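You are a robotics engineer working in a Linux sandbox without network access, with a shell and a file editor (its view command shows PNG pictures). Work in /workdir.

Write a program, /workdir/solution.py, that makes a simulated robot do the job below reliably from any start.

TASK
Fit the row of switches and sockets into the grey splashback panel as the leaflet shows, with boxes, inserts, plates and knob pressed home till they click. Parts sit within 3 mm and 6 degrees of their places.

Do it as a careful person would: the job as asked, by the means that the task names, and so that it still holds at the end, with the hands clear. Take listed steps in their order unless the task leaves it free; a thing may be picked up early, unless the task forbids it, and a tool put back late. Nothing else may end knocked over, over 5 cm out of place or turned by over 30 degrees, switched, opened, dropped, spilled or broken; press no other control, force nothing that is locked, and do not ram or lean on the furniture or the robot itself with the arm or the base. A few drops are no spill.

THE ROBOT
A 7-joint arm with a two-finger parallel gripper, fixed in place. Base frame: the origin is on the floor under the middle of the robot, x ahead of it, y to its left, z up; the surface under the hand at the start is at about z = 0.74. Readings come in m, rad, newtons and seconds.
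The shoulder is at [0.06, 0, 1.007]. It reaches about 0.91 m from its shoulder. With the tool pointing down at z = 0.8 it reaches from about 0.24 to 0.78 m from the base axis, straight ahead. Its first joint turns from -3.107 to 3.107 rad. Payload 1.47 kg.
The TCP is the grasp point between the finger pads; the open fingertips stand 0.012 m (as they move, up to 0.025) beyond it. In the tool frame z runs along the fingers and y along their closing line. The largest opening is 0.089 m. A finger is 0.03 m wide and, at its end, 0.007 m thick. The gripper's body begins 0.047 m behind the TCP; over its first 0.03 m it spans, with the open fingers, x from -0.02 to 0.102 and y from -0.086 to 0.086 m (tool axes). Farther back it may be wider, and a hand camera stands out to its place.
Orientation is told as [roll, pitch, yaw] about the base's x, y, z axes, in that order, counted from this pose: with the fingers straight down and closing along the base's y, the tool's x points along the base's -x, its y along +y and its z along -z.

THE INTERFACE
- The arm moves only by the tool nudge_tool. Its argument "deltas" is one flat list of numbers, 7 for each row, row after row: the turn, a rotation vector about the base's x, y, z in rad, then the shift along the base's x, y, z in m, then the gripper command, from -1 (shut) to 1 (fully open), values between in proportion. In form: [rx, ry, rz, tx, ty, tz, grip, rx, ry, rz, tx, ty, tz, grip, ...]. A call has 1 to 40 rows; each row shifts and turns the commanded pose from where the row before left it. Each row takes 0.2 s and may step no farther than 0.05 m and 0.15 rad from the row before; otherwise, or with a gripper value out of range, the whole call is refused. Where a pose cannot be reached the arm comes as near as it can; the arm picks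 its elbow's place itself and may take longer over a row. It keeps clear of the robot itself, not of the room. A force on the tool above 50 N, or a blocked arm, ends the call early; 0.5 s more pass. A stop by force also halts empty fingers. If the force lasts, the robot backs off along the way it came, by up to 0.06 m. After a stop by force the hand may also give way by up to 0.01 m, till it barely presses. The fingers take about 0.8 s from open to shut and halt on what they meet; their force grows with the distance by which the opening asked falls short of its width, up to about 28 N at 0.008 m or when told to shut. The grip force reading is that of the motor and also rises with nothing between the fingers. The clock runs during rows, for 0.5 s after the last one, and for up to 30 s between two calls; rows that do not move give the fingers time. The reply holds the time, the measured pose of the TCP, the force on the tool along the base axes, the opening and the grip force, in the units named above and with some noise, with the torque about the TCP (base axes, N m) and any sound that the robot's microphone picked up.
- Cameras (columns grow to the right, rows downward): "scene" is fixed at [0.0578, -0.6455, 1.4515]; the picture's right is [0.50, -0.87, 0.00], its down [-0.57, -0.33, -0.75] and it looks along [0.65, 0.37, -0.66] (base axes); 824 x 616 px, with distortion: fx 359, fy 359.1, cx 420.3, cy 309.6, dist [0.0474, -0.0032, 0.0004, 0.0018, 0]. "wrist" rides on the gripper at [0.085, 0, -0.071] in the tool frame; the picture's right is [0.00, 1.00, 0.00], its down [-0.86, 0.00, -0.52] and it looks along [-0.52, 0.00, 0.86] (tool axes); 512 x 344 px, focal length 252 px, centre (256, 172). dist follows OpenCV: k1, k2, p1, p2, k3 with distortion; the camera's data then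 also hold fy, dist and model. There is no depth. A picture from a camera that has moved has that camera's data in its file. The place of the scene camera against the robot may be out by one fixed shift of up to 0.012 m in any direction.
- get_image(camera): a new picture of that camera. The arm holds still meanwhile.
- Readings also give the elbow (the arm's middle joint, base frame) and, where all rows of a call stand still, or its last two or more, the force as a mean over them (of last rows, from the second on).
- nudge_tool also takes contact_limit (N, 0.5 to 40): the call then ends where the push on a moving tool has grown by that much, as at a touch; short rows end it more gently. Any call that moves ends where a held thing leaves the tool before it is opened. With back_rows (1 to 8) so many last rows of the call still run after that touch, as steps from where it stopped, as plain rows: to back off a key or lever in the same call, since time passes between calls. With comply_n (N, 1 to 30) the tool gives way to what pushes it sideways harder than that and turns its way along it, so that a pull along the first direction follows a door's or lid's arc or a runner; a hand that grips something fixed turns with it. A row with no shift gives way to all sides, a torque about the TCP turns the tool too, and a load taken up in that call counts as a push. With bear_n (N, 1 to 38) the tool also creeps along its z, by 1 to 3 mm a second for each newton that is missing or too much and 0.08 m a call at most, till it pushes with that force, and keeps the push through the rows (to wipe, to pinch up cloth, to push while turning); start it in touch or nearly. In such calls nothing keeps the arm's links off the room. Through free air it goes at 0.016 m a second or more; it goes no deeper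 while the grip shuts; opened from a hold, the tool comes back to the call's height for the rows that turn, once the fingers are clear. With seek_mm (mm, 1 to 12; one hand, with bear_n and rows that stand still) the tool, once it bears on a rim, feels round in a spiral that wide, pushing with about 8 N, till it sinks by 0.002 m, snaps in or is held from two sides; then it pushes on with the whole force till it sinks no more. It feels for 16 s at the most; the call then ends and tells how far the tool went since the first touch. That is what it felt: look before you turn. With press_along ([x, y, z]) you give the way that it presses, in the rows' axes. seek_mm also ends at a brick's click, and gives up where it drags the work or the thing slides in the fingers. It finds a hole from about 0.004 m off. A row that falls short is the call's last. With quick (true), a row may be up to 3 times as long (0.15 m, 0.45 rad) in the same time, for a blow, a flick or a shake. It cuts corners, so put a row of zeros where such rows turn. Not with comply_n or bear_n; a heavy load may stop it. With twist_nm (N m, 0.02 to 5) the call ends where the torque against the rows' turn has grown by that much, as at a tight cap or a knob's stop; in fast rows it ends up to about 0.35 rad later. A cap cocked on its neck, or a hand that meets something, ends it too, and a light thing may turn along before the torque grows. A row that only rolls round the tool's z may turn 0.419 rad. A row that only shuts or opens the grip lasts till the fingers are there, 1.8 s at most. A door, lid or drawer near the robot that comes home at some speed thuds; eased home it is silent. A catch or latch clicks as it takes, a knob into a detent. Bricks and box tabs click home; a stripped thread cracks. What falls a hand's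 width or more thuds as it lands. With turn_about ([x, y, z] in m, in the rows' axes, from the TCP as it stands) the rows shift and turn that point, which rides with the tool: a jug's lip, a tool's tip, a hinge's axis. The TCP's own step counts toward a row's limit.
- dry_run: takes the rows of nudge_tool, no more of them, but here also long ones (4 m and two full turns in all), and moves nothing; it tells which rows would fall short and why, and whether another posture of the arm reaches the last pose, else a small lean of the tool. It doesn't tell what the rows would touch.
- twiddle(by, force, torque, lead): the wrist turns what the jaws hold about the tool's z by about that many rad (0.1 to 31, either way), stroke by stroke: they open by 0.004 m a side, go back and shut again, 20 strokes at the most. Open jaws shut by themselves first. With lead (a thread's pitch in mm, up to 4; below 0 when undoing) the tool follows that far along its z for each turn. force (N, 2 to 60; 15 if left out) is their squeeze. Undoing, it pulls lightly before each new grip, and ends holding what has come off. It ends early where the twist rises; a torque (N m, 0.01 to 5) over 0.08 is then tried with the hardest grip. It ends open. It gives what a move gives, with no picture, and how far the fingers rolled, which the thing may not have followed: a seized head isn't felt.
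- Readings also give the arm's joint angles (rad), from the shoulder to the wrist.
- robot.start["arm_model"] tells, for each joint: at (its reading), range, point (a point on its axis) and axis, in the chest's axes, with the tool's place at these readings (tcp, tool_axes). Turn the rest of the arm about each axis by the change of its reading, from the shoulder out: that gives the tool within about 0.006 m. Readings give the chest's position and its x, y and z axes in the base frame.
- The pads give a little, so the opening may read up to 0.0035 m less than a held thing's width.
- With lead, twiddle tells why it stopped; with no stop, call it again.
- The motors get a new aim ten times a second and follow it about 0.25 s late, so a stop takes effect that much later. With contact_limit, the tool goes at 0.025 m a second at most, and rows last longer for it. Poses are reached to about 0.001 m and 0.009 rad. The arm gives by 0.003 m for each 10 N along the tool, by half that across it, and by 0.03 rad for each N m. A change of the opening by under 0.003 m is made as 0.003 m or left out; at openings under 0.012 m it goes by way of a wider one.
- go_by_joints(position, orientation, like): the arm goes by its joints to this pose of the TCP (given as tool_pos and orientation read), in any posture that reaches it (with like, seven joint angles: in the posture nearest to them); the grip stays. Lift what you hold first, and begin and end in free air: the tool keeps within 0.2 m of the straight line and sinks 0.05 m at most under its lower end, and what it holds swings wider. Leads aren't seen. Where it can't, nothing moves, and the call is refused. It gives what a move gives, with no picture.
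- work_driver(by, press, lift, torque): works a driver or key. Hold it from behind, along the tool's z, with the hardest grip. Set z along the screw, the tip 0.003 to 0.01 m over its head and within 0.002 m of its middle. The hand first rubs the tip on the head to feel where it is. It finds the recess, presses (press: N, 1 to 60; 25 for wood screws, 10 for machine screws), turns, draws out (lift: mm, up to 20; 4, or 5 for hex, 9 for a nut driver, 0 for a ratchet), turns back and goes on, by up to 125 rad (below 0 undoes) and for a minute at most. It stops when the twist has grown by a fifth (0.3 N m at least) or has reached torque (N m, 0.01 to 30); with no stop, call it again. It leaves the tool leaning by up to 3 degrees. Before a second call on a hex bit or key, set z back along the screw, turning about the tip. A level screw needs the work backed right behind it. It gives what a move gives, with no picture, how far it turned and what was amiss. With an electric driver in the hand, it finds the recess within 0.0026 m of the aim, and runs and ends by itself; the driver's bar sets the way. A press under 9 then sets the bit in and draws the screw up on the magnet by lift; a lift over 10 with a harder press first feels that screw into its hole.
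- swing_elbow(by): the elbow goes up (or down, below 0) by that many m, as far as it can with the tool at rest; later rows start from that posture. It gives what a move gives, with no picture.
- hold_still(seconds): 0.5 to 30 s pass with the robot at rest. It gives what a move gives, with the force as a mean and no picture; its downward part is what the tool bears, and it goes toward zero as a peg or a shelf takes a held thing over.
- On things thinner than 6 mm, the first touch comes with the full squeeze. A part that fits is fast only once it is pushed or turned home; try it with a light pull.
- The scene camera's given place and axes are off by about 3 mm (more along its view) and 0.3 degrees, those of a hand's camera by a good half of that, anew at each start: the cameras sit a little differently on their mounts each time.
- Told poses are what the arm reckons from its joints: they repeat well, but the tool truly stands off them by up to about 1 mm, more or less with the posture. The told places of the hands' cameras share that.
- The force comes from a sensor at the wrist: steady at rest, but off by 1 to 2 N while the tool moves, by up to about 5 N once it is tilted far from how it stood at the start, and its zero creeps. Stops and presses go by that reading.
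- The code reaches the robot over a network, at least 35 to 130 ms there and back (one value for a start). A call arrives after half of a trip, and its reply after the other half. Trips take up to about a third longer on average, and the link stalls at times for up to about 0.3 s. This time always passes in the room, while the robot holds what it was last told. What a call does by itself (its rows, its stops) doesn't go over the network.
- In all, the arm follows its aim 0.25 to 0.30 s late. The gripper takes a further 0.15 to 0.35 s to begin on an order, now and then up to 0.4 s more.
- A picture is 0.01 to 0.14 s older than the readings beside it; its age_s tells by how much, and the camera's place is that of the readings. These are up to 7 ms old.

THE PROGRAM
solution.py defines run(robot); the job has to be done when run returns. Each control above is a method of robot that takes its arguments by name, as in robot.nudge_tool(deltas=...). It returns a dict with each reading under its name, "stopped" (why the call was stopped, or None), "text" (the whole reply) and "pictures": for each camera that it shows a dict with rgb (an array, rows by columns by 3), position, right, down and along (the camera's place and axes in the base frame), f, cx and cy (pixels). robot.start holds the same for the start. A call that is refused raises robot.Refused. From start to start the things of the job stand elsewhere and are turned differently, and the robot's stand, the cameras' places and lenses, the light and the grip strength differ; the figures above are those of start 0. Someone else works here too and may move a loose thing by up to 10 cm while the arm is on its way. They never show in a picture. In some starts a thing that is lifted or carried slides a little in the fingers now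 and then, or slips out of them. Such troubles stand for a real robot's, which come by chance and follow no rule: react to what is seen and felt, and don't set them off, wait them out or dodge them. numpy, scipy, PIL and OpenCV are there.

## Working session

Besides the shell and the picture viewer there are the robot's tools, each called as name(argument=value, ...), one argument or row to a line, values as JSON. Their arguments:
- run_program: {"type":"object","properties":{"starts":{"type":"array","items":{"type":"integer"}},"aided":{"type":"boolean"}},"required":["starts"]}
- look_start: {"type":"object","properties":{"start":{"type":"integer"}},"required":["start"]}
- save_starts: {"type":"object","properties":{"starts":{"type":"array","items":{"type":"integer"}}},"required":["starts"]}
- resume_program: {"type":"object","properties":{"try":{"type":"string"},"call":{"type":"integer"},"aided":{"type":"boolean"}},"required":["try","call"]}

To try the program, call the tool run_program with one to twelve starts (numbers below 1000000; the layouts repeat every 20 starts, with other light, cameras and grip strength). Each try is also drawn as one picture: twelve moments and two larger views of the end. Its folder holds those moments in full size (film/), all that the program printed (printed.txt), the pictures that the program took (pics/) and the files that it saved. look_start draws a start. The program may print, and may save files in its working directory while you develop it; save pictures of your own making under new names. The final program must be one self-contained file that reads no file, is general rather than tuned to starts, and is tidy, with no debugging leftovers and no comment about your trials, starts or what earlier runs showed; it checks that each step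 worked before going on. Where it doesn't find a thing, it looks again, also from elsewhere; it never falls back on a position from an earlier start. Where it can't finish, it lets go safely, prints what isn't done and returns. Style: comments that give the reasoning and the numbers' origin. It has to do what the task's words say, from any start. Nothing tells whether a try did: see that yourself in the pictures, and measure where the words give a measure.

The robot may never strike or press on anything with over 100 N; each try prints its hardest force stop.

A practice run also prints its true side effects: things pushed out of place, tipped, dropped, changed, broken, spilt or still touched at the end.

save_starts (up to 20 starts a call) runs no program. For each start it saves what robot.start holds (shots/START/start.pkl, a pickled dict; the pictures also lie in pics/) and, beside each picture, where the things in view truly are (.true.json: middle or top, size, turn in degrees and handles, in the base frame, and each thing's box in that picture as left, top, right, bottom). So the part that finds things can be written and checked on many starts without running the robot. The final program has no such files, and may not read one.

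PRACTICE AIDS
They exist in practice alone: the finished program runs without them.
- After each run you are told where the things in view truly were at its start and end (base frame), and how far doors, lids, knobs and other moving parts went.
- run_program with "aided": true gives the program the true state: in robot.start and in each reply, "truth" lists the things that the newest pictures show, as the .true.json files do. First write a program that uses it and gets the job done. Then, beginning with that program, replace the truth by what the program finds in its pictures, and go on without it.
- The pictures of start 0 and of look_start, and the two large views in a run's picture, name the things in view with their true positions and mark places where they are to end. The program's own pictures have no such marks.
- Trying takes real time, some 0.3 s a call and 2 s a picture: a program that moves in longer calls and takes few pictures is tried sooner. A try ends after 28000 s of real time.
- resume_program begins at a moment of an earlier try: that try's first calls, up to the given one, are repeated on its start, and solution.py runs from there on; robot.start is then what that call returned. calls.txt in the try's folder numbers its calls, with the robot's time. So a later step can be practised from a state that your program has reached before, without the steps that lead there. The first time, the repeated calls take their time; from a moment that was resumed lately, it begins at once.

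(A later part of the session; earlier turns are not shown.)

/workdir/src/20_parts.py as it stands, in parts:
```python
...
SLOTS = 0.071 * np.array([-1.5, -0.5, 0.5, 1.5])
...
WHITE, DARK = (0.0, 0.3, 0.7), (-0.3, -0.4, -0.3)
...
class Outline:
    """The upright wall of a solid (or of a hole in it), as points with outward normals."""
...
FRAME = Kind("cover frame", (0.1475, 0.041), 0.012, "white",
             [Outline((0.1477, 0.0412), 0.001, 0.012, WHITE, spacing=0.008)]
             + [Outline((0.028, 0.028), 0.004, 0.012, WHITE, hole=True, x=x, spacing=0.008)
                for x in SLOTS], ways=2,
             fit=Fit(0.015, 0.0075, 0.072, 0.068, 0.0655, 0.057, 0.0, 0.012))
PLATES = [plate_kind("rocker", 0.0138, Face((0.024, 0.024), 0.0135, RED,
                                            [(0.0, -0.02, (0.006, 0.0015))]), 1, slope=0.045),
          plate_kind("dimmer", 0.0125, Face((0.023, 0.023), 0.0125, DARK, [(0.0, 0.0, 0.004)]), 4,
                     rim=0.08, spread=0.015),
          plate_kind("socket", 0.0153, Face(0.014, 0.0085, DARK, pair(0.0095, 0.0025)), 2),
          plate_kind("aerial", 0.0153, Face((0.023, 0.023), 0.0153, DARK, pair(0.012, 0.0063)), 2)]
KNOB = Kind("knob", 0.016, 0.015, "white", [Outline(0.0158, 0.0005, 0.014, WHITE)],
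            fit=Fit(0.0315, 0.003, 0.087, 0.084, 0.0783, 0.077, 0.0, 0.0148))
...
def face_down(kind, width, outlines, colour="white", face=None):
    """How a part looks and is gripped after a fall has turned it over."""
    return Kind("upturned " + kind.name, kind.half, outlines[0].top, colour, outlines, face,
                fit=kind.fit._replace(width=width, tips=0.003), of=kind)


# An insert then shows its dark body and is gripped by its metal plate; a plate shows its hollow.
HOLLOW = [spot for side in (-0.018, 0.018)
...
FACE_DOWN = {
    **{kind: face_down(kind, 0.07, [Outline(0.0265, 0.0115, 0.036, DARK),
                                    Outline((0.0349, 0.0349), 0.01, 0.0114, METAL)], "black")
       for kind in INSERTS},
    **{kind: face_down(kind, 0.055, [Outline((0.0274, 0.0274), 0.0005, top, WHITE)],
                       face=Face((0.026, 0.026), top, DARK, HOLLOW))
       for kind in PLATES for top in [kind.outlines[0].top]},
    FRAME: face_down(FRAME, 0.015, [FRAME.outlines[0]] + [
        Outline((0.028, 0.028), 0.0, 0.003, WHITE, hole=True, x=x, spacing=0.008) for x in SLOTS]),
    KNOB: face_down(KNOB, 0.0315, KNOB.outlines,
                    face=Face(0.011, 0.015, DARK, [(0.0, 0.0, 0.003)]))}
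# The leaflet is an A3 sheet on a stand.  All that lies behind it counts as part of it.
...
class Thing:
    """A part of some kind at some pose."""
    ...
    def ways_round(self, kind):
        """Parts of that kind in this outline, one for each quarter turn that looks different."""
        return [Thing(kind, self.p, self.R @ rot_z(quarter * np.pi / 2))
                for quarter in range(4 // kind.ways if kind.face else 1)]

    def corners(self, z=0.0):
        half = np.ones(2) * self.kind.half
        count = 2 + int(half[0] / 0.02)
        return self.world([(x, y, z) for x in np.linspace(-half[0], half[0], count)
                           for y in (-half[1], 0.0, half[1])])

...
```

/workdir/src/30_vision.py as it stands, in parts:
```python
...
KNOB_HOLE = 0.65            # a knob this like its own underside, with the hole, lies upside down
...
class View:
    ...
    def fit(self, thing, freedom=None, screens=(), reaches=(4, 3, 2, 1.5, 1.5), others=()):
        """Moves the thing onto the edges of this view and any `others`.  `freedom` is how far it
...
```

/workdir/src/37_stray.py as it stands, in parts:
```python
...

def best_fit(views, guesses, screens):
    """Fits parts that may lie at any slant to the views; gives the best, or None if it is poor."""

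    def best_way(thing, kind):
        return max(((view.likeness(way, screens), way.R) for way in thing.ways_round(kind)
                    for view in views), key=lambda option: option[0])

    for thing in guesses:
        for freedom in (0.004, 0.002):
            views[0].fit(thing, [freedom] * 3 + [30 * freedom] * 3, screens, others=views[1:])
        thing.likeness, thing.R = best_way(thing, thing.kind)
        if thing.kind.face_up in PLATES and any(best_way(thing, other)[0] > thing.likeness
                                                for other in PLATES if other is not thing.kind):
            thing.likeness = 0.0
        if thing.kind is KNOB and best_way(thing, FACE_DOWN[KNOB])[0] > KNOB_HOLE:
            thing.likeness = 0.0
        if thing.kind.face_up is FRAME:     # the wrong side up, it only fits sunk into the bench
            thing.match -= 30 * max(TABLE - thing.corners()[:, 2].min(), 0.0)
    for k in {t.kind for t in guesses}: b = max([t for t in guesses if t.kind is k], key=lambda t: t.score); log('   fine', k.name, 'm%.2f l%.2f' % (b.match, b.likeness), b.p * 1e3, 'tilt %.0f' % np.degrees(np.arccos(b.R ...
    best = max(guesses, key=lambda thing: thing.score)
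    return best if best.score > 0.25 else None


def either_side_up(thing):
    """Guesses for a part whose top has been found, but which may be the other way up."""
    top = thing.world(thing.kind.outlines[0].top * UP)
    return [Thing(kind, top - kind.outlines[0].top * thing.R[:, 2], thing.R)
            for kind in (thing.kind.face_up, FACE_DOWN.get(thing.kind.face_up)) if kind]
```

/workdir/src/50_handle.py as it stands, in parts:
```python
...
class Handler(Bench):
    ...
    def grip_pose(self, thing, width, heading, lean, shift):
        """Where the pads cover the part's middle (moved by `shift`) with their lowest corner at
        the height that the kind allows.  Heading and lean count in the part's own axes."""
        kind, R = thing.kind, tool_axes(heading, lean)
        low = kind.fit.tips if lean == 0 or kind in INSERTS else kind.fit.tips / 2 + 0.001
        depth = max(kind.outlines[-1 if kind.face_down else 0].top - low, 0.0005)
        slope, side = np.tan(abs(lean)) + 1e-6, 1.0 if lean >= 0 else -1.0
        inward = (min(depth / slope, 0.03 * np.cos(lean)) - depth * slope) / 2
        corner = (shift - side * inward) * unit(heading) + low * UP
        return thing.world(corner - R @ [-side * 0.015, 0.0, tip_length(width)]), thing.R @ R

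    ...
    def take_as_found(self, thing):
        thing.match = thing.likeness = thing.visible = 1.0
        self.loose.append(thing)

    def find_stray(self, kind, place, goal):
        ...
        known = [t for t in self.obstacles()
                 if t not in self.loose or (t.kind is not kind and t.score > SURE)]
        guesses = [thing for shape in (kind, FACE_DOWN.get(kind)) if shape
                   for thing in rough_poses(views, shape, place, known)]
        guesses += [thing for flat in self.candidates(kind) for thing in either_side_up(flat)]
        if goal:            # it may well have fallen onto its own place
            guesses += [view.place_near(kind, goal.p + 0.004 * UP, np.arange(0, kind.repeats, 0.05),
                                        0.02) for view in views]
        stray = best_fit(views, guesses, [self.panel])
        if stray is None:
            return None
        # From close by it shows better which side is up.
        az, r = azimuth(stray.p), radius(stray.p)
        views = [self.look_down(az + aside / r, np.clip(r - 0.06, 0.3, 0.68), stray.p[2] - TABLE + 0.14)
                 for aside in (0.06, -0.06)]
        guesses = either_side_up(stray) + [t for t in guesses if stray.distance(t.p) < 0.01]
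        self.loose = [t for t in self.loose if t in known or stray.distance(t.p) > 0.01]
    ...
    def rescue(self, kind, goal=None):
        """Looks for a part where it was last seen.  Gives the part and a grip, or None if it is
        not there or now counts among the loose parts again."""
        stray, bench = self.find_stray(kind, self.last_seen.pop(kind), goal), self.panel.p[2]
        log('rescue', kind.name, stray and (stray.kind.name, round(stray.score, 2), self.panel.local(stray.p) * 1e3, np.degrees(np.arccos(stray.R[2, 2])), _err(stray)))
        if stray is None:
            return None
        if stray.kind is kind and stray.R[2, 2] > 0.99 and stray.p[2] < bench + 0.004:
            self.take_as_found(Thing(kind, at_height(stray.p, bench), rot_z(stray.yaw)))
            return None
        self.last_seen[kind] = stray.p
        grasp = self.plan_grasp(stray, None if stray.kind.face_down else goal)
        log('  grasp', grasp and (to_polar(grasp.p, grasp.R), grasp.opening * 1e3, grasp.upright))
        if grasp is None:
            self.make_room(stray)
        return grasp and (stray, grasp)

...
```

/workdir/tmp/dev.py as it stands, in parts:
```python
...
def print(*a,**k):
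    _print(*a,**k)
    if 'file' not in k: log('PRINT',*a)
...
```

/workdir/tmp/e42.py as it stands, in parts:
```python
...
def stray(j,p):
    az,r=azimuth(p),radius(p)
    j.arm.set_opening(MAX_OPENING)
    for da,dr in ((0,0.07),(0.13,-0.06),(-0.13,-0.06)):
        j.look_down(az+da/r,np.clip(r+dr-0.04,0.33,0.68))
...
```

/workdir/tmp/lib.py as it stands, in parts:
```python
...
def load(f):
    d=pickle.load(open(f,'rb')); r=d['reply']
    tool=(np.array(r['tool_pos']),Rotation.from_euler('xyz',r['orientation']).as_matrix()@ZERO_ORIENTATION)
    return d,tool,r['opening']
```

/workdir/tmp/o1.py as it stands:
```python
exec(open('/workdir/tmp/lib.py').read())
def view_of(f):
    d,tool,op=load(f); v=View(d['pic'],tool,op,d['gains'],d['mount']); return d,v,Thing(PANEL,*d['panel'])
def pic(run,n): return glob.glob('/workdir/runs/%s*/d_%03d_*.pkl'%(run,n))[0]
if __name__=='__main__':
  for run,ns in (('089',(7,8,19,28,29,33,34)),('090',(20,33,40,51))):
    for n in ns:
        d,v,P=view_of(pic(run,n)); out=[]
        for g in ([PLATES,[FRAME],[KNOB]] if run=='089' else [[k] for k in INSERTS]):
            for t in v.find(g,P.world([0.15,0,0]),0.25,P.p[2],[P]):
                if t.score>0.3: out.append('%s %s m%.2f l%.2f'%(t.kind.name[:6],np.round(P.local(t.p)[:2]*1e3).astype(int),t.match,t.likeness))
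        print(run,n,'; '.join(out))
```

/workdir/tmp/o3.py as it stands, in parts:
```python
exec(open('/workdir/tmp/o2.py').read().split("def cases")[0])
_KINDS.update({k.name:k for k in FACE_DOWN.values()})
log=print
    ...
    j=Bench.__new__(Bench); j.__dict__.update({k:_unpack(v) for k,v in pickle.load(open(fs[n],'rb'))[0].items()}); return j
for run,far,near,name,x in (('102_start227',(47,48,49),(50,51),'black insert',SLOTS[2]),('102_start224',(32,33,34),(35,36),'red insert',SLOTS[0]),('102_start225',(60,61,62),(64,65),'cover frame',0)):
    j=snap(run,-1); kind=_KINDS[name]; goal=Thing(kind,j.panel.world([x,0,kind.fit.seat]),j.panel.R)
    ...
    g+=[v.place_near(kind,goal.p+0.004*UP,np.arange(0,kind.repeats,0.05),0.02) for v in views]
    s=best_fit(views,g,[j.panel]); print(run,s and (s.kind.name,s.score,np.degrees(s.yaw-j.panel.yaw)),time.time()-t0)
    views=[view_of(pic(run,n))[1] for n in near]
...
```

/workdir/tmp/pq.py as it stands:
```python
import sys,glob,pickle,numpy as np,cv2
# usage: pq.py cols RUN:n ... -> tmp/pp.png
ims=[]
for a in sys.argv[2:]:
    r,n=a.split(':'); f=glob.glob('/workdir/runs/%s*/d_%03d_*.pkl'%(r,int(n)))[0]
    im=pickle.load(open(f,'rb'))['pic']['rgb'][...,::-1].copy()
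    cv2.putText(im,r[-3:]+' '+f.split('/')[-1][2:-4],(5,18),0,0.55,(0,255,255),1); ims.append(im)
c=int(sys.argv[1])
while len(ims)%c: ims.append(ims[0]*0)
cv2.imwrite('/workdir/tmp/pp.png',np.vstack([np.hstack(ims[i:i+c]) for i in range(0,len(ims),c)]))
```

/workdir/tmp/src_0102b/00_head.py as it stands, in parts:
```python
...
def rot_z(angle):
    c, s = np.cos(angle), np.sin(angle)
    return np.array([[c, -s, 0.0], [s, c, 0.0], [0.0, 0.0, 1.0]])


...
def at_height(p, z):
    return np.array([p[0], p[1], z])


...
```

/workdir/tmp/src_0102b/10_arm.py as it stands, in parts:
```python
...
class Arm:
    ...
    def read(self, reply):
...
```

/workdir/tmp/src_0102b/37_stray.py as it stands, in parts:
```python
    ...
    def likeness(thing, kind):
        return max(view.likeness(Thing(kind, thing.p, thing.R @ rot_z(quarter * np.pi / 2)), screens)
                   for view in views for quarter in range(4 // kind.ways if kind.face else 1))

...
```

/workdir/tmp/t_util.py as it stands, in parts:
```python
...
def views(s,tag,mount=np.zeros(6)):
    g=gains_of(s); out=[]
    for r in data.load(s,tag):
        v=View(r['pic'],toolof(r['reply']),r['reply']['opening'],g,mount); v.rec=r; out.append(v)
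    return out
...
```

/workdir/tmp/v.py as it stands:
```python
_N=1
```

```bash
cd /workdir && python3 - <<'E'
def sub(f,a,b,n=1):
    s=open(f).read(); assert s.count(a)==n,(f,a,s.count(a)); open(f,'w').write(s.replace(a,b))
s=open('src/37_stray.py').read()
i=s.index('def best_fit'); j=s.index('def either_side_up')
s=s[:i]+'''def best_fit(views, guesses, panel):
    """Fits parts that may lie at any slant to the views; gives the best, or None if it is poor."""
    screens, bench = [panel], panel.p[2]

    def best_way(thing, kind):
        return max(((view.likeness(way, screens), way.R) for way in thing.ways_round(kind)
                    for view in views), key=lambda option: option[0])

    for thing in guesses:
        kind = thing.kind
        for freedom in (0.004, 0.002):
            views[0].fit(thing, [freedom] * 3 + [30 * freedom] * 3, screens, others=views[1:])
        if np.abs(thing.corners()[:, 2] - bench).max() < 0.008:     # nothing is thin enough to prop it
            thing.p, thing.R = at_height(thing.p, bench), rot_z(thing.yaw)
            views[0].fit(thing, None, screens, others=views[1:])
        thing.likeness, thing.R = best_way(thing, kind)
        rivals = [other for other in PLATES if kind.face_up in PLATES and other is not kind]
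        if (any(best_way(thing, other)[0] > thing.likeness for other in rivals)
                or kind is KNOB and best_way(thing, FACE_DOWN[KNOB])[0] > KNOB_HOLE):
            thing.likeness = 0.0
    for k in {t.kind for t in guesses}: b = max([t for t in guesses if t.kind is k], key=lambda t: t.score); log('   fine', k.name, 'm%.2f l%.2f' % (b.match, b.likeness), b.p * 1e3, 'tilt %.0f' % np.degrees(np.arccos(b.R[2, 2])))
    best = max(guesses, key=lambda thing: thing.score)
    return best if best.score > 0.25 else None


'''+s[j:]
open('src/37_stray.py','w').write(s)
sub('src/50_handle.py','guesses, [self.panel])','guesses, self.panel)',2)
sub('src/50_handle.py','''        if stray.kind is kind and stray.R[2, 2] > 0.99 and stray.p[2] < bench + 0.004:
            self.take_as_found(Thing(kind, at_height(stray.p, bench), rot_z(stray.yaw)))
''','''        if stray.kind is kind and stray.p[2] == bench:
            self.take_as_found(stray)
''')
sub('tmp/o2.py','[j.panel])','j.panel)')
sub('tmp/o3.py','[j.panel])','j.panel)',2)
s=open('tmp/o3.py').read().replace("(64,65),'cover frame',0))","(64,65),'cover frame',0),('103_start244',(83,84,85),(86,87),'cover frame',0),('103_start245',(64,65,66),(67,68),'cover frame',0),('103_start249',(127,128,129),(130,131),'knob',SLOTS[3]))")
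open('tmp/o3.py','w').write(s)
E
python3 tmp/o2.py 088,089,090 2>&1 | cut -c1-150; python3 tmp/o3.py | tail -24
```

```text
088 5 blue insert m0.96 l1.00 tilt 1 true (0, array([ 1., -0.,  0.])) 3s
088 20 dimmer plate m1.00 l0.98 tilt 1 true (0, array([ 1., -0., -0.])) 2s
088 39 cover frame m0.85 l1.00 tilt 3 true (2, array([1., 0., 1.])) 4s
088 50 knob m0.60 l0.99 tilt 54 true (87, array([1., 4., 1.])) 1s
089 7 upturned dimmer plate m0.96 l0.61 tilt 24 true (156, array([ 0.,  1., -0.])) 2s
089 14 upturned aerial plate m0.95 l0.68 tilt 18 true (180, array([ 98., 139.,  -6.])) 2s
089 19 knob m0.48 l1.00 tilt 15 true (26, array([-148.,  115.,    1.])) 1s
089 28 upturned socket plate m0.90 l0.75 tilt 0 true None 2s
089 33 upturned cover frame m0.83 l1.00 tilt 15 true None 5s
089 38 rocker plate m0.92 l0.82 tilt 0 true None 2s
090 20 upturned red insert m0.81 l1.00 tilt 0 true (180, array([-0., -0., -0.])) 2s
090 33 black insert m0.88 l0.94 tilt 35 true (34, array([-0.,  0., -1.])) 2s
090 40 blue insert m0.92 l1.00 tilt 26 true (25, array([-0., -0., -1.])) 2s
090 51 green insert m0.97 l0.99 tilt 16 true (15, array([ 0., -0., -1.])) 2s
   fine cover frame m0.84 l1.00 [261.315 233.41  739.942] tilt 0
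   fine upturned cover frame m0.79 l1.00 [260.955 233.569 739.942] tilt 0
102_start225 ('cover frame', 0.8064108491292958, np.float64(5.830443943474616)) 6.489025115966797
   fine cover frame m0.53 l0.91 [261.43  233.806 739.942] tilt 0
   fine upturned cover frame m0.78 l0.92 [261.388 233.757 739.942] tilt 0
102_start225 ('upturned cover frame', 0.7839805825242718, np.float64(5.939380475392448))
   fine cover frame m0.94 l1.00 [275.376 236.702 739.942] tilt 0
   fine upturned cover frame m0.89 l1.00 [275.14  236.72  739.942] tilt 0
103_start244 ('cover frame', 0.9076777145407879, np.float64(-1.9263534152776343)) 6.660226583480835
   fine cover frame m0.83 l0.99 [275.92  236.724 739.942] tilt 0
   fine upturned cover frame m0.84 l0.99 [275.749 236.895 739.942] tilt 0
103_start244 ('upturned cover frame', 0.8265625402384694, np.float64(-1.9901497478973265))
   fine cover frame m0.81 l1.00 [264.655 241.856 740.842] tilt 0
   fine upturned cover frame m0.80 l1.00 [264.393 241.931 740.842] tilt 0
103_start245 ('cover frame', 0.7876062179969534, np.float64(180.79444812950976)) 7.043606519699097
   fine cover frame m0.81 l0.99 [265.028 241.857 740.842] tilt 0
   fine upturned cover frame m0.83 l0.99 [264.84  242.126 740.842] tilt 0
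103_start245 ('upturned cover frame', 0.8170563106796117, np.float64(180.79039893552388))
   fine upturned knob m0.80 l0.98 [356.66  201.757 740.142] tilt 0
   fine knob m0.55 l0.68 [449.266 180.818 744.967] tilt 64
103_start249 ('upturned knob', 0.8020833333333334, np.float64(29.182873652849615)) 1.6153314113616943
   fine upturned knob m0.91 l0.97 [357.129 202.45  740.142] tilt 0
   fine knob m0.91 l0.00 [357.129 202.45  740.142] tilt 0
103_start249 ('upturned knob', 0.90625, np.float64(29.16577372367891))
```

```bash
cd /workdir && cat > tmp/o5.py <<'E'
exec(open('/workdir/tmp/o2.py').read().split("def cases")[0])
cs=[('102_start225',(64,65),(261.3,233.7),5.9),('103_start244',(86,87),(275.8,236.8),-2),('103_start245',(67,68),(264.9,242),0.8),('103_start244',(83,84,85),(275.3,236.7),-2)]
def test(kind):
    out=[]
    for run,ns,p,yaw in cs:
        dv=[view_of(pic(run,n)) for n in ns]; P=dv[0][2]; V=[d[1] for d in dv]
        t=Thing(kind,[p[0]/1e3,p[1]/1e3,P.p[2]],rot_z(P.yaw+np.radians(yaw))); V[0].fit(t,None,[P],others=V[1:]); out.append(t.match)
    return np.round(out,2)
print('faceup',test(FRAME))
for top in (0.002,0.004,0.006,0.008):
  for half in (0.0275,0.0285):
    k=face_down(FRAME,0.015,[FRAME.outlines[0]]+[Outline((half,half),0.0,top,WHITE,hole=True,x=x,spacing=0.008) for x in SLOTS]); print(top,half,test(k))
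for w in (0.002,0.003,0.004,0.005):
    k=face_down(FRAME,0.015,[Outline((0.1477-w,0.0412-w),0.0115,0.012,WHITE,hole=True,spacing=0.008)]); print('skirt',w,test(k))
E
python3 tmp/o5.py; python3 - <<'E'
import pickle,glob,cv2
im=pickle.load(open(glob.glob('/workdir/runs/102_start225/d_064*')[0],'rb'))['pic']['rgb'][70:200,30:330,::-1]
im2=pickle.load(open(glob.glob('/workdir/runs/103_start244/d_086*')[0],'rb'))['pic']['rgb'][90:220,140:440,::-1]
import numpy as np
cv2.imwrite('/workdir/tmp/pp.png',cv2.resize(np.vstack([im,im2]),None,fx=3,fy=3,interpolation=cv2.INTER_CUBIC))
E
```

```text
faceup [0.53 0.83 0.81 0.94]
0.002 0.0275 [0.7  0.71 0.74 0.88]
0.002 0.0285 [0.73 0.84 0.84 0.87]
0.004 0.0275 [0.78 0.74 0.79 0.89]
0.004 0.0285 [0.74 0.85 0.84 0.9 ]
0.006 0.0275 [0.81 0.79 0.8  0.89]
0.006 0.0285 [0.87 0.85 0.84 0.95]
0.008 0.0275 [0.73 0.81 0.83 0.89]
0.008 0.0285 [0.98 0.93 0.92 0.96]
skirt 0.002 [0.74 0.63 0.54 0.48]
skirt 0.003 [0.6  0.51 0.54 0.47]
skirt 0.004 [0.52 0.6  0.65 0.76]
skirt 0.005 [0.9  0.9  0.94 0.91]
```

View /workdir/tmp/pp.png

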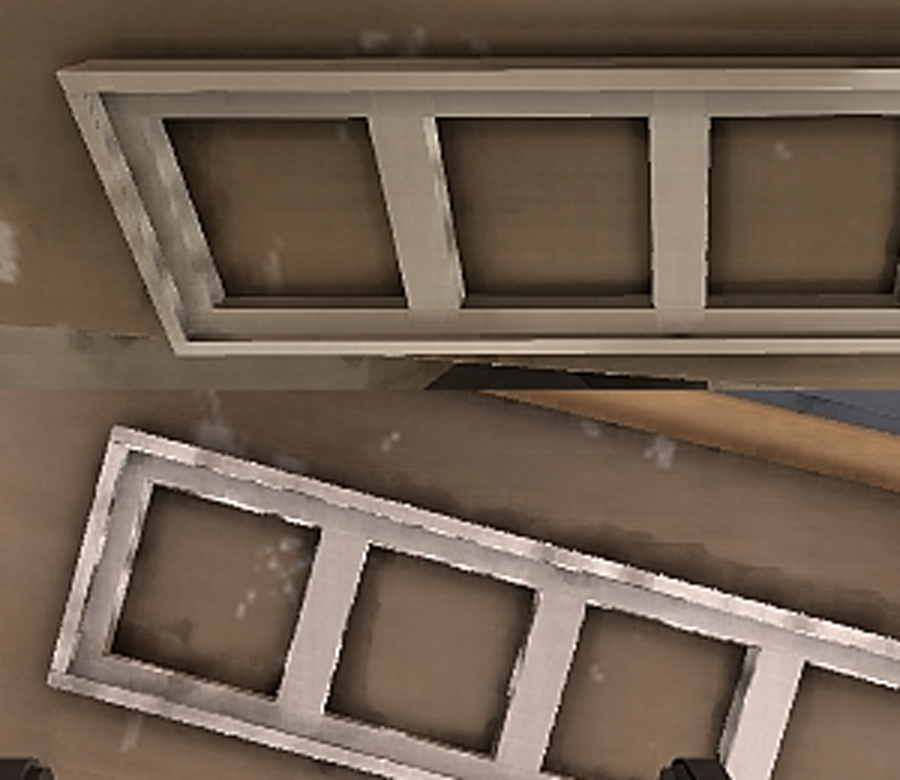

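```bash
cd /workdir && python3 - <<'E'
def sub(f,a,b,n=1):
    s=open(f).read(); assert s.count(a)==n,(f,a,s.count(a)); open(f,'w').write(s.replace(a,b))
sub('src/50_handle.py','''max(kind.outlines[-1 if kind.face_down else 0].top - low, 0.0005)''','''kind.outlines[-1 if kind.face_down else 0].top - low''')
sub('src/20_parts.py','''    FRAME: face_down(FRAME, 0.015, [FRAME.outlines[0]] + [
        Outline((0.028, 0.028), 0.0, 0.003, WHITE, hole=True, x=x, spacing=0.008) for x in SLOTS]),
''','''    FRAME: face_down(FRAME, 0.015, [
        FRAME.outlines[0], Outline((0.1427, 0.0362), 0.0115, 0.012, WHITE, hole=True, spacing=0.008),
        *[Outline((0.0285, 0.0285), 0.0, 0.008, WHITE, hole=True, x=x, spacing=0.008) for x in SLOTS]]),
''')
sub('src/20_parts.py',"# An insert then shows its dark body and is gripped by its metal plate; a plate shows its hollow.","# An insert then shows its dark body and is gripped by its metal plate, a plate shows its hollow,\n# the frame its skirt and the knob its hole.")
E
python3 tmp/o2.py 088,089 2>&1 | grep frame| cut -c1-150; python3 tmp/o3.py | grep frame;  echo "_SEED=None" > tmp/v.py; tmp/mk.sh tmp/v.py tmp/e45.py
```

```text
088 39 cover frame m0.85 l1.00 tilt 3 true (2, array([1., 0., 1.])) 5s
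089 33 upturned cover frame m0.80 l1.00 tilt 13 true None 5s
   fine cover frame m0.84 l1.00 [261.315 233.41  739.942] tilt 0
   fine upturned cover frame m0.87 l1.00 [261.151 233.45  739.942] tilt 0
102_start225 ('upturned cover frame', 0.8414257954442667, np.float64(185.84414416153217)) 7.316700458526611
   fine cover frame m0.53 l0.91 [261.431 233.805 739.942] tilt 0
   fine upturned cover frame m0.97 l0.92 [261.412 233.83  739.942] tilt 0
102_start225 ('upturned cover frame', 0.9710884353741497, np.float64(185.91711762820333))
   fine cover frame m0.94 l1.00 [275.376 236.702 739.942] tilt 0
   fine upturned cover frame m0.94 l1.00 [275.216 236.672 739.942] tilt 0
103_start244 ('upturned cover frame', 0.9140246271151223, np.float64(-1.9633931562401299)) 7.24010705947876
   fine cover frame m0.83 l0.99 [275.92  236.723 739.942] tilt 0
   fine upturned cover frame m0.92 l0.99 [275.669 236.912 739.942] tilt 0
103_start244 ('upturned cover frame', 0.9085343228200372, np.float64(-2.0154978361843217))
   fine cover frame m0.81 l1.00 [264.655 241.856 740.842] tilt 0
   fine upturned cover frame m0.86 l1.00 [264.607 241.907 740.842] tilt 0
103_start245 ('upturned cover frame', 0.837420372122359, np.float64(0.7882004399252234)) 7.455264568328857
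   fine cover frame m0.81 l0.99 [265.028 241.856 740.842] tilt 0
   fine upturned cover frame m0.93 l0.99 [264.867 242.011 740.842] tilt 0
103_start245 ('upturned cover frame', 0.9099403806466407, np.float64(0.7681923752517814))
```

run_program(
  starts=[264,265,267,269],
  aided=true,
)

```text
start 264: the program ran to its end; ended at 1197 s after 639 calls; force stops 0; side effects: none; picture: runs/105_start264/film.png
truly, at the start (base frame, m): cover frame middle [0.309, 0.232, 0.746], turned -44.0 degrees; flush box middle [0.431, 0.452, 0.758], turned 41.0 degrees; flush box middle [0.006, 0.522, 0.758], turned 167.0 degrees; flush box middle [0.229, 0.567, 0.758], turned -75.0 degrees; flush box middle [0.103, 0.44, 0.758], turned 126.0 degrees; red light switch insert middle [0.478, 0.082, 0.758], turned -19.0 degrees; blue dimmer insert middle [0.524, 0.37, 0.766], turned -62.0 degrees; black socket insert middle [0.749, 0.044, 0.758], turned 39.0 degrees; green aerial insert middle [0.536, -0.021, 0.758], turned -94.0 degrees; rocker plate middle [0.644, 0.102, 0.748], turned -32.0 degrees; dimmer plate middle [0.379, 0.545, 0.746], turned -37.0 degrees; socket plate middle [0.7, 0.187, 0.748], turned -150.0 degrees; aerial plate middle [0.179, 0.691, 0.748], turned -104.0 degrees; dimmer knob middle [0.545, 0.235, 0.747], turned -118.0 degrees
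truly, at the end (base frame, m): cover frame middle [0.38, 0.352, 0.803], turned -45.0 degrees; blue dimmer insert middle [0.355, 0.377, 0.801], turned -45.0 degrees; black socket insert middle [0.406, 0.327, 0.793], turned 135.0 degrees; rocker plate middle [0.305, 0.427, 0.812], turned -45.0 degrees; dimmer plate middle [0.355, 0.377, 0.81], turned -135.0 degrees; socket plate middle [0.406, 0.327, 0.812], turned -45.0 degrees; aerial plate middle [0.456, 0.277, 0.812], turned 135.0 degrees; dimmer knob middle [0.355, 0.377, 0.824], turned -102.0 degrees; leaflet middle [0.545, 0.644, 0.873], turned -47.0 degrees
the red insert has slipped out of the fingers
the red insert has slipped out of the fingers
the blue insert has slid down in the fingers
the black insert has slipped out of the fingers
the green insert has slipped out of the fingers
the cover frame has slipped out of the fingers
the cover frame has slipped out of the fingers
the rocker plate has slipped out of the fingers
solution.py:908: RuntimeWarning: invalid value encountered in arccos
  for k in {t.kind for t in guesses}: b = max([t for t in guesses if t.kind is k], key=lambda t: t.score); log('   fine', k.name, 'm%.2f l%.2f' % (b.match, b.likeness), b.p * 1e3, 'tilt %.0f' % np.degrees(np.arccos(b.R[2, 2])))
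the dimmer plate has slipped out of the fingers
the socket plate has slipped out of the fingers
the aerial plate has slipped out of the fingers
the arm was stopped on its way
All parts are fitted.

start 265: the program ran to its end; ended at 853 s after 458 calls; force stops 0; side effects: none; picture: runs/105_start265/film.png
truly, at the start (base frame, m): cover frame middle [0.272, 0.281, 0.746], turned -45.0 degrees; flush box middle [0.057, 0.448, 0.758], turned -92.0 degrees; flush box middle [-0.036, 0.537, 0.758], turned -30.0 degrees; flush box middle [0.416, 0.482, 0.758], turned 136.0 degrees; flush box middle [0.245, 0.546, 0.758], turned -124.0 degrees; red light switch insert middle [0.554, 0.338, 0.758], turned 143.0 degrees; blue dimmer insert middle [0.418, 0.081, 0.766], turned -77.0 degrees; black socket insert middle [0.6, 0.209, 0.758], turned -175.0 degrees; green aerial insert middle [0.496, -0.021, 0.758], turned 69.0 degrees; rocker plate middle [0.735, 0.283, 0.748], turned -133.0 degrees; dimmer plate middle [0.052, 0.635, 0.746], turned -119.0 degrees; socket plate middle [0.749, 0.107, 0.748], turned -151.0 degrees; aerial plate middle [0.213, 0.788, 0.748], turned 4.0 degrees; dimmer knob middle [0.562, 0.038, 0.747], turned -160.0 degrees
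truly, at the end (base frame, m): cover frame middle [0.273, 0.281, 0.746], turned -44.0 degrees; flush box middle [0.456, 0.277, 0.78], turned -86.0 degrees; red light switch insert middle [0.305, 0.427, 0.793], turned 135.0 degrees; blue dimmer insert middle [0.355, 0.377, 0.801], turned -135.0 degrees; black socket insert middle [0.406, 0.327, 0.793], turned 135.0 degrees; green aerial insert middle [0.378, 0.21, 0.783], turned 127.0 degrees; rocker plate middle [0.735, 0.283, 0.748], turned -133.0 degrees; dimmer plate middle [0.052, 0.635, 0.746], turned -119.0 degrees; socket plate middle [0.749, 0.107, 0.748], turned -151.0 degrees; aerial plate middle [0.213, 0.788, 0.748], turned 4.0 degrees; dimmer knob middle [0.562, 0.038, 0.747], turned -160.0 degrees; leaflet middle [0.61, 0.592, 0.873], turned -48.0 degrees
the red insert has slipped out of the fingers
the blue insert has slipped out of the fingers
the black insert has slipped out of the fingers
the green insert has slipped out of the fingers
the green insert is not to be found
Not fitted: green insert, cover frame, rocker plate, dimmer plate, socket plate, aerial plate, knob

start 267: the program ran to its end; ended at 774 s after 398 calls; force stops 0; side effects: none; picture: runs/105_start267/film.png
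truly, at the start (base frame, m): cover frame middle [0.437, 0.261, 0.746], turned -48.0 degrees; flush box middle [0.201, 0.443, 0.758], turned -41.0 degrees; flush box middle [0.267, 0.655, 0.758], turned 41.0 degrees; flush box middle [0.497, 0.542, 0.758], turned 49.0 degrees; flush box middle [0.077, 0.603, 0.758], turned 168.0 degrees; red light switch insert middle [0.668, 0.212, 0.758], turned 147.0 degrees; blue dimmer insert middle [0.604, 0.095, 0.766], turned -147.0 degrees; black socket insert middle [0.825, 0.268, 0.758], turned 72.0 degrees; green aerial insert middle [0.856, 0.09, 0.758], turned -105.0 degrees; rocker plate middle [0.726, 0.109, 0.748], turned -18.0 degrees; dimmer plate middle [0.421, 0.655, 0.746], turned -97.0 degrees; socket plate middle [0.789, -0.069, 0.748], turned 4.0 degrees; aerial plate middle [0.279, 0.516, 0.748], turned 3.0 degrees; dimmer knob middle [0.732, 0.005, 0.747], turned -44.0 degrees
truly, at the end (base frame, m): cover frame middle [0.435, 0.263, 0.746], turned -48.0 degrees; flush box middle [0.562, 0.312, 0.78], turned 13.0 degrees; flush box middle [0.512, 0.362, 0.78], turned 43.0 degrees; red light switch insert middle [0.411, 0.463, 0.793], turned 135.0 degrees; blue dimmer insert middle [0.461, 0.413, 0.801], turned -135.0 degrees; black socket insert middle [0.174, 0.033, 0.078], turned 25.0 degrees; green aerial insert middle [0.856, 0.09, 0.758], turned -105.0 degrees; rocker plate middle [0.726, 0.109, 0.748], turned -18.0 degrees; dimmer plate middle [0.421, 0.655, 0.746], turned -97.0 degrees; socket plate middle [0.789, -0.069, 0.748], turned 4.0 degrees; aerial plate middle [0.279, 0.516, 0.748], turned 3.0 degrees; dimmer knob middle [0.732, 0.005, 0.747], turned -44.0 degrees; leaflet middle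 [0.659, 0.666, 0.873], turned -46.0 degrees
the red insert has slipped out of the fingers
the blue insert has slipped out of the fingers
the black insert has slipped out of the fingers
the black insert has slipped out of the fingers
the black insert has slipped out of the fingers
the black insert is not to be found
Not fitted: black insert, green insert, cover frame, rocker plate, dimmer plate, socket plate, aerial plate, knob

start 269: the program ran to its end; ended at 1361 s after 783 calls; force stops 0; side effects: none; picture: runs/105_start269/film.png
truly, at the start (base frame, m): cover frame middle [0.277, 0.226, 0.746], turned -50.0 degrees; flush box middle [0.122, 0.393, 0.758], turned -62.0 degrees; flush box middle [0.181, 0.537, 0.758], turned 121.0 degrees; flush box middle [0.291, 0.766, 0.758], turned -124.0 degrees; flush box middle [0.104, 0.777, 0.758], turned 35.0 degrees; red light switch insert middle [0.523, 0.202, 0.758], turned -119.0 degrees; blue dimmer insert middle [0.623, 0.121, 0.766], turned -132.0 degrees; black socket insert middle [0.747, 0.167, 0.758], turned 109.0 degrees; green aerial insert middle [0.451, 0.055, 0.758], turned -38.0 degrees; rocker plate middle [0.488, 0.457, 0.748], turned -116.0 degrees; dimmer plate middle [0.347, 0.578, 0.746], turned -22.0 degrees; socket plate middle [0.588, 0.33, 0.748], turned 160.0 degrees; aerial plate middle [0.14, 0.662, 0.748], turned 91.0 degrees; dimmer knob middle [0.562, 0.042, 0.747], turned 18.0 degrees
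truly, at the end (base frame, m): cover frame middle [0.345, 0.387, 0.803], turned -45.0 degrees; red light switch insert middle [0.27, 0.463, 0.793], turned -45.0 degrees; blue dimmer insert middle [0.32, 0.413, 0.801], turned -135.0 degrees; black socket insert middle [0.37, 0.362, 0.793], turned 134.0 degrees; green aerial insert middle [0.42, 0.312, 0.793], turned -45.0 degrees; rocker plate middle [0.27, 0.463, 0.812], turned -45.0 degrees; dimmer plate middle [0.32, 0.413, 0.81], turned 45.0 degrees; socket plate middle [0.37, 0.362, 0.812], turned 134.0 degrees; aerial plate middle [0.187, 0.518, 0.767], turned 41.0 degrees; dimmer knob middle [0.562, 0.042, 0.747], turned 18.0 degrees; leaflet middle [0.55, 0.639, 0.873], turned -47.0 degrees
the red insert has slipped out of the fingers
the blue insert has slipped out of the fingers
the black insert has slipped out of the fingers
the green insert has slipped out of the fingers
the cover frame has slipped out of the fingers
the rocker plate has slipped out of the fingers
the dimmer plate has slipped out of the fingers
the socket plate has slipped out of the fingers
the aerial plate has slipped out of the fingers
the fingers did not take the aerial plate as they should
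the fingers did not take the aerial plate as they should
the aerial plate is not to be found
Not fitted: aerial plate, knob
```

```bash
cd /workdir && for s in "265 green" "267 black" "269 aerial"; do set -- $s; echo == $1; awk "/SNAP.*$2/{f=1} f" runs/105*$1/log.txt | grep -v "survey\|SNAP\|  try\|TROUBLE\|heard" | head -32 | cut -c1-210 | sed 's/np.float64//g; s/array//g'; done; grep -B3 -A3 "stopped on its way" runs/105*264/log.txt | head -8 | cut -c1-250
```

```text
== 265
[332|616] approach #73 green insert score 0.99 true-est [ 0.2  0.4 -0. ] yaw -0.3 tilt 0 r 0.44 lean 0.00 twist -0.31 open 58 upright 4.3s
[336|625]   grip 42.0 F [ 0.9  0.4 -0.2] q [ 0.8  0.3 -0.8  2.4  0.4  0.6  0. ]
[338|629]   match 0.9054 0.9054
[338|629]   held #74 True shift [-0.9  0.   0.2] turn [-2.3  8.   4. ] true-est [0.1 0.8 0.5] yaw 0.3 tilt 0 open 42.0
[338|629] FORCED DROP green insert lower_in 5 8
[343|637] DROP at [107.3 -37.7  82.2]
[343|637] PRINT the green insert has slipped out of the fingers
[350|645]    fine upturned green insert m0.24 l0.88 [374.7 305.2 814.7] tilt 45
[350|645]    fine green insert m0.33 l0.35 [254.6 302.8 755.6] tilt 8
[350|645] rescue green insert None
[382|710]    fine upturned green insert m0.24 l0.83 [457.9 225.7 794.4] tilt 37
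[382|710]    fine green insert m0.26 l0.58 [697.9 260.5 807.6] tilt 61
[382|710] rescue green insert None
[414|770]    fine upturned green insert m0.41 l0.87 [250.5 429.8 782.5] tilt 8
[414|770]    fine green insert m0.33 l0.53 [184.1 368.5 787.7] tilt 3
[418|780]    fine upturned green insert m0.15 l0.76 [255.1 428.4 784.7] tilt 11
[418|780]    fine green insert m0.30 l0.11 [253.5 429.  771.9] tilt 2
[418|780] rescue green insert None
[450|839]    fine upturned green insert m0.32 l0.76 [364.3 206.7 775.7] tilt 29
[450|839]    fine green insert m0.23 l0.32 [358.4 202.  772.3] tilt 33
[454|848]    fine upturned green insert m0.20 l0.69 [366.2 198.7 771.6] tilt 29
[454|848]    fine green insert m0.23 l0.37 [357.3 207.6 768.3] tilt 13
[454|848] rescue green insert None
[454|848] PRINT the green insert is not to be found
[456|850] PRINT Not fitted: green insert, cover frame, rocker plate, dimmer plate, socket plate, aerial plate, knob
[458|853] leaflet est-true [  1.8 -21.4  -3.1] yaw -0.0039
[458|853] final cover frame true-est [ -25.6 -125.8  -57. ] yaw 1.0 tilt 0 [0.74, 0.752]
[458|853] final rocker plate true-est [405.8 202.6 -63.6] yaw -88.0 tilt 0 [0.74, 0.755]
[458|853] final dimmer plate true-est [-396.8  -32.1  -64.3] yaw 16.0 tilt 0 [0.74, 0.752]
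[458|853] final socket plate true-est [398.3  88.1 -63.7] yaw 74.0 tilt 0 [0.74, 0.755]
[458|853] final aerial plate true-est [-533.3  189.9  -63.7] yaw 49.0 tilt 0 [0.74, 0.755]
[458|853] final knob true-est [386.  -93.  -77.5] yaw 0.0 tilt 0 [0.74, 0.755]
== 267
[228|433] approach #43 black insert score 0.99 true-est [ 0.4  0.2 -0. ] yaw -0.3 tilt 0 r 0.81 lean 0.56 twist -0.65 open 58 RELOCATE 4.0s
[232|442]   grip 41.8 F [-1.5 -0.7 -1.4] q [ 0.6  1.3 -0.5  0.8  0.1  0.7  0.8]
[233|444] STOPPED nudge_tool stopped in row 5: the held thing left the tool; the commanded pose is now the measured one
[235|446] DROP at [306.8 121.   44.6]
[235|446] PRINT the black insert has slipped out of the fingers
[242|455] rescue black insert None
[244|460] approach #47 black insert score 1.00 true-est [ 0.7 -0.  -0. ] yaw 0.1 tilt 0 r 0.83 lean 0.84 twist -0.66 open 58 RELOCATE 4.0s
[248|468]   grip 41.8 F [-2.2 -1.2 -1.8] q [ 0.8  1.4 -0.7  0.9  0.   0.5  1.1]
[249|470] STOPPED nudge_tool stopped in row 7: the held thing left the tool; the commanded pose is now the measured one
[251|472] DROP at [294.4 107.9  45. ]
[251|472] PRINT the black insert has slipped out of the fingers
[258|481]    fine upturned black insert m0.73 l0.99 [780.5 234.6 754.9] tilt 0
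[258|481]    fine black insert m1.00 l0.94 [780.5 234.6 740. ] tilt 0
[262|490]    fine upturned black insert m0.62 l0.92 [780.3 234.  753.6] tilt 2
[262|490]    fine black insert m0.89 l0.93 [780.5 234.3 740. ] tilt 0
[262|490] rescue black insert ('black insert', 0.89, ([316.5,  99.8,   0. ]), (1.2074182697257333e-06), 'true-est [-0.1  0.9 -0. ] yaw -0.4 tilt 0')
[264|494] approach #53 black insert score 1.00 true-est [ 0.1 -0.  -0. ] yaw -0.1 tilt 0 r 0.76 lean 0.28 twist 0.77 open 58 RELOCATE 3.5s
[268|502]   grip 41.8 F [-0.8  0.2 -0.4] q [ 0.3  1.1  0.   0.8  0.2  1.  -0.9]
[271|509]   level -0.2004
[271|509]   set down at [268.6  42.9   0. ] polar [ 0.3  0.7  0.8  0.2 -0.2  0.8] q [ 0.3  0.8  0.   1.4  0.3  0.7 -1. ] F [-0.6  0.6 -0.7]
[276|518] approach #54 black insert score 0.83 true-est [ 0.3 -0.8 -0. ] yaw -0.4 tilt 0 r 0.69 lean 0.00 twist -0.80 open 58 upright 4.5s
[280|526]   grip 41.8 F [-0.2 -0.1 -0.4] q [ 0.5  1.  -0.3  1.1  0.3  1.1  0.7]
[282|530]   match 0.8108 0.8108
[282|530]   held #55 True shift [-0.1 -0.4  0.3] turn [-2.2  9.   0.3] true-est [0.5 0.6 1.1] yaw 0.0 tilt 0 open 41.8
[282|530] FORCED DROP black insert lower_in 6 8
[287|538] DROP at [ 35.1 -18.6  98.7]
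[287|538] PRINT the black insert has slipped out of the fingers
[294|547]    fine upturned black insert m0.27 l0.94 [490.5 430.3 794.4] tilt 64
[294|547]    fine black insert m0.17 l0.51 [530.9 379.  777.8] tilt 8
[294|547] rescue black insert None
[326|617]    fine upturned black insert m0.31 l0.75 [614.4 309.4 783.3] tilt 7
[326|617]    fine black insert m0.23 l0.25 [514.6 344.1 775.1] tilt 12
== 269
[577|1032] approach #100 aerial plate score 1.00 true-est [0.4 0.4 0.1] yaw -0.4 tilt 0 r 0.67 lean 0.00 twist -1.43 open 71 upright 3.7s
[581|1040]   grip 54.3 F [ 0.3 -0.4  0. ] q [ 1.4  0.9  0.1  1.3 -0.1  1.   1.5]
[581|1040] FORCED DROP aerial plate measure_held 13 33
[586|1048] DROP at [-139.1   42.    90.6]
[586|1048] PRINT the aerial plate has slipped out of the fingers
[593|1058]    fine upturned aerial plate m0.44 l0.37 [266.7 479.8 805.7] tilt 24
[593|1058]    fine aerial plate m0.48 l0.55 [201.3 503.2 802.8] tilt 44
[597|1065]    fine upturned aerial plate m0.43 l0.00 [199.8 501.8 803.1] tilt 46
[597|1065]    fine aerial plate m0.43 l0.58 [199.8 501.8 803.1] tilt 46
[597|1065] rescue aerial plate ('aerial plate', (0.36), ([-183.1,  -22.2,   62.9]), (45.521735892636016), 'true-est [-17.2   1.9 -41.5] yaw 1.8 tilt 90')
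[597|1065]   grasp (([ 1.3,  0.5,  0.8, -0.7,  0.4,  1. ]), 71.00000000000001, True)
[603|1079] PRINT the fingers did not take the aerial plate as they should
[610|1089]    fine upturned aerial plate m0.41 l0.37 [267.4 479.6 802.9] tilt 18
[610|1089]    fine aerial plate m0.47 l0.56 [178.4 530.8 816.1] tilt 69
[614|1095]    fine upturned aerial plate m0.43 l0.00 [179.6 531.8 814.2] tilt 69
[614|1095]    fine aerial plate m0.43 l0.00 [179.6 531.8 814.2] tilt 69
[614|1095] rescue aerial plate None
[646|1144]    fine upturned aerial plate m0.57 l0.00 [437.2 312.6 799. ] tilt 10
[646|1144]    fine aerial plate m0.43 l0.49 [433.6 311.4 806.5] tilt 24
[650|1150]    fine upturned aerial plate m0.51 l0.00 [433.3 313.7 814.2] tilt 34
[650|1150]    fine aerial plate m0.51 l0.49 [433.3 313.7 814.2] tilt 34
[650|1150] rescue aerial plate ('aerial plate', (0.36), ([114.9,  10.1,  74. ]), (34.4846437161284), 'true-est [-322.9  -29.2  -53.5] yaw -7.5 tilt 90')
[650|1150]   grasp (([ 0.7,  0.5,  0.8,  0.6, -0. , -1.4]), 71.00000000000001, True)
[656|1164] PRINT the fingers did not take the aerial plate as they should
[663|1175]    fine upturned aerial plate m0.34 l0.34 [375.7 343.7 827.1] tilt 48
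[663|1175]    fine aerial plate m0.39 l0.45 [437.4 312.8 805.7] tilt 28
[663|1175] rescue aerial plate None
[695|1224]    fine upturned aerial plate m0.44 l0.00 [533.5  72.2 756.2] tilt 70
[695|1224]    fine aerial plate m0.35 l0.50 [438.6 313.5 810.5] tilt 57
[695|1224] rescue aerial plate None
[727|1270]    fine upturned aerial plate m0.40 l0.26 [371.3 344.9 809.2] tilt 39
[727|1270]    fine aerial plate m0.50 l0.24 [429.3 313.2 807.9] tilt 8
[586|1106] approach #105 knob score 1.00 true-est [-1.  -0.9 -1.2] yaw 0.0 tilt 0 r 0.57 lean 0.00 twist -0.99 open 48 upright 3.4s
[590|1114]   grip 31.2 F [ 0.8 -0.3  0.3] q [ 0.5  0.6 -0.1  1.8  0.1  0.7  0.9]
[590|1114] FORCED DROP knob measure_held 8 19
[593|1119] TROUBLE in measure_held the arm was stopped on its way
[593|1119] PRINT the arm was stopped on its way
[595|1125]   level 10.7562
[599|1134]   level 10.7562
[603|1142]   level 10.5562
```

```bash
cd /workdir && python3 tmp/pq.py 3 105_start265:75 105_start265:76 105_start265:77 105_start269:101 105_start269:102 105_start269:104 105_start267:56 105_start267:57 105_start267:58; grep -A22 "stopped on its way" runs/105*264/log.txt | tail -22 | cut -c1-200
```

```text
[595|1125]   level 10.7562
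[599|1134]   level 10.7562
[603|1142]   level 10.5562
[607|1149]   level 10.5562
[607|1149]   set down at [268.8 -70.4   0. ] polar [ 0.2  0.5  0.8 -0.  -0.  -0.7] q [ 0.3  0.3 -0.1  2.2  0.1  0.6  0.6] F [ 0.6 -0.6  0.5]
[609|1152] SNAP 609 fit_part knob
[612|1156] approach #106 knob score 0.97 true-est [-0.9 -0.9 -1.2] yaw 0.0 tilt 0 r 0.49 lean 0.00 twist -0.00 open 48 upright 2.8s
[616|1164]   grip 31.2 F [ 0.5 -0.7  0.5] q [ 0.2  0.4 -0.   2.2  0.   0.6 -0. ]
[618|1169]   match 0.8750 0.8750
[618|1169]   held #107 True shift [-0.2 -0.3  0.1] turn [ 0.7  0.8 -0. ] true-est [ 0.5 -0.8 -1. ] yaw 0.0 tilt 0 open 31.2
[624|1178]    try 1 [-0.1  0.3 79.9] 1.3523
[625|1179]    try 1 [-0.1  0.3 78. ] 1.3523
[625|1179]   lower True [-0.1  0.3  1. ] F [2.9 1.6 1.5]
[631|1187]   touch 1.0999
[632|1189]     bear 22.0000 0.8324 [-1.5 -2.8 21.2]
[633|1190]   proud -0.0996 13 13
[634|1191]   pressed knob true-est [-0.2 -0.7 -1.2] yaw 0.0 tilt 0
[637|1195] PRINT All parts are fitted.
[639|1197] leaflet est-true [ -5.3 -20.9  -3.1] yaw -0.9261
[639|1197] final cover frame true-est [-0.3 -0.6 -0.7] yaw 0.1 tilt 0 [0.797, 0.809]
[639|1197] final rocker plate true-est [ 0.1 -0.8 -0.3] yaw 0.1 tilt 0 [0.804, 0.819]
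[639|1197] final dimmer plate true-est [-0.2 -0.7 -1. ] yaw 0.1 tilt 0 [0.804, 0.816]
```

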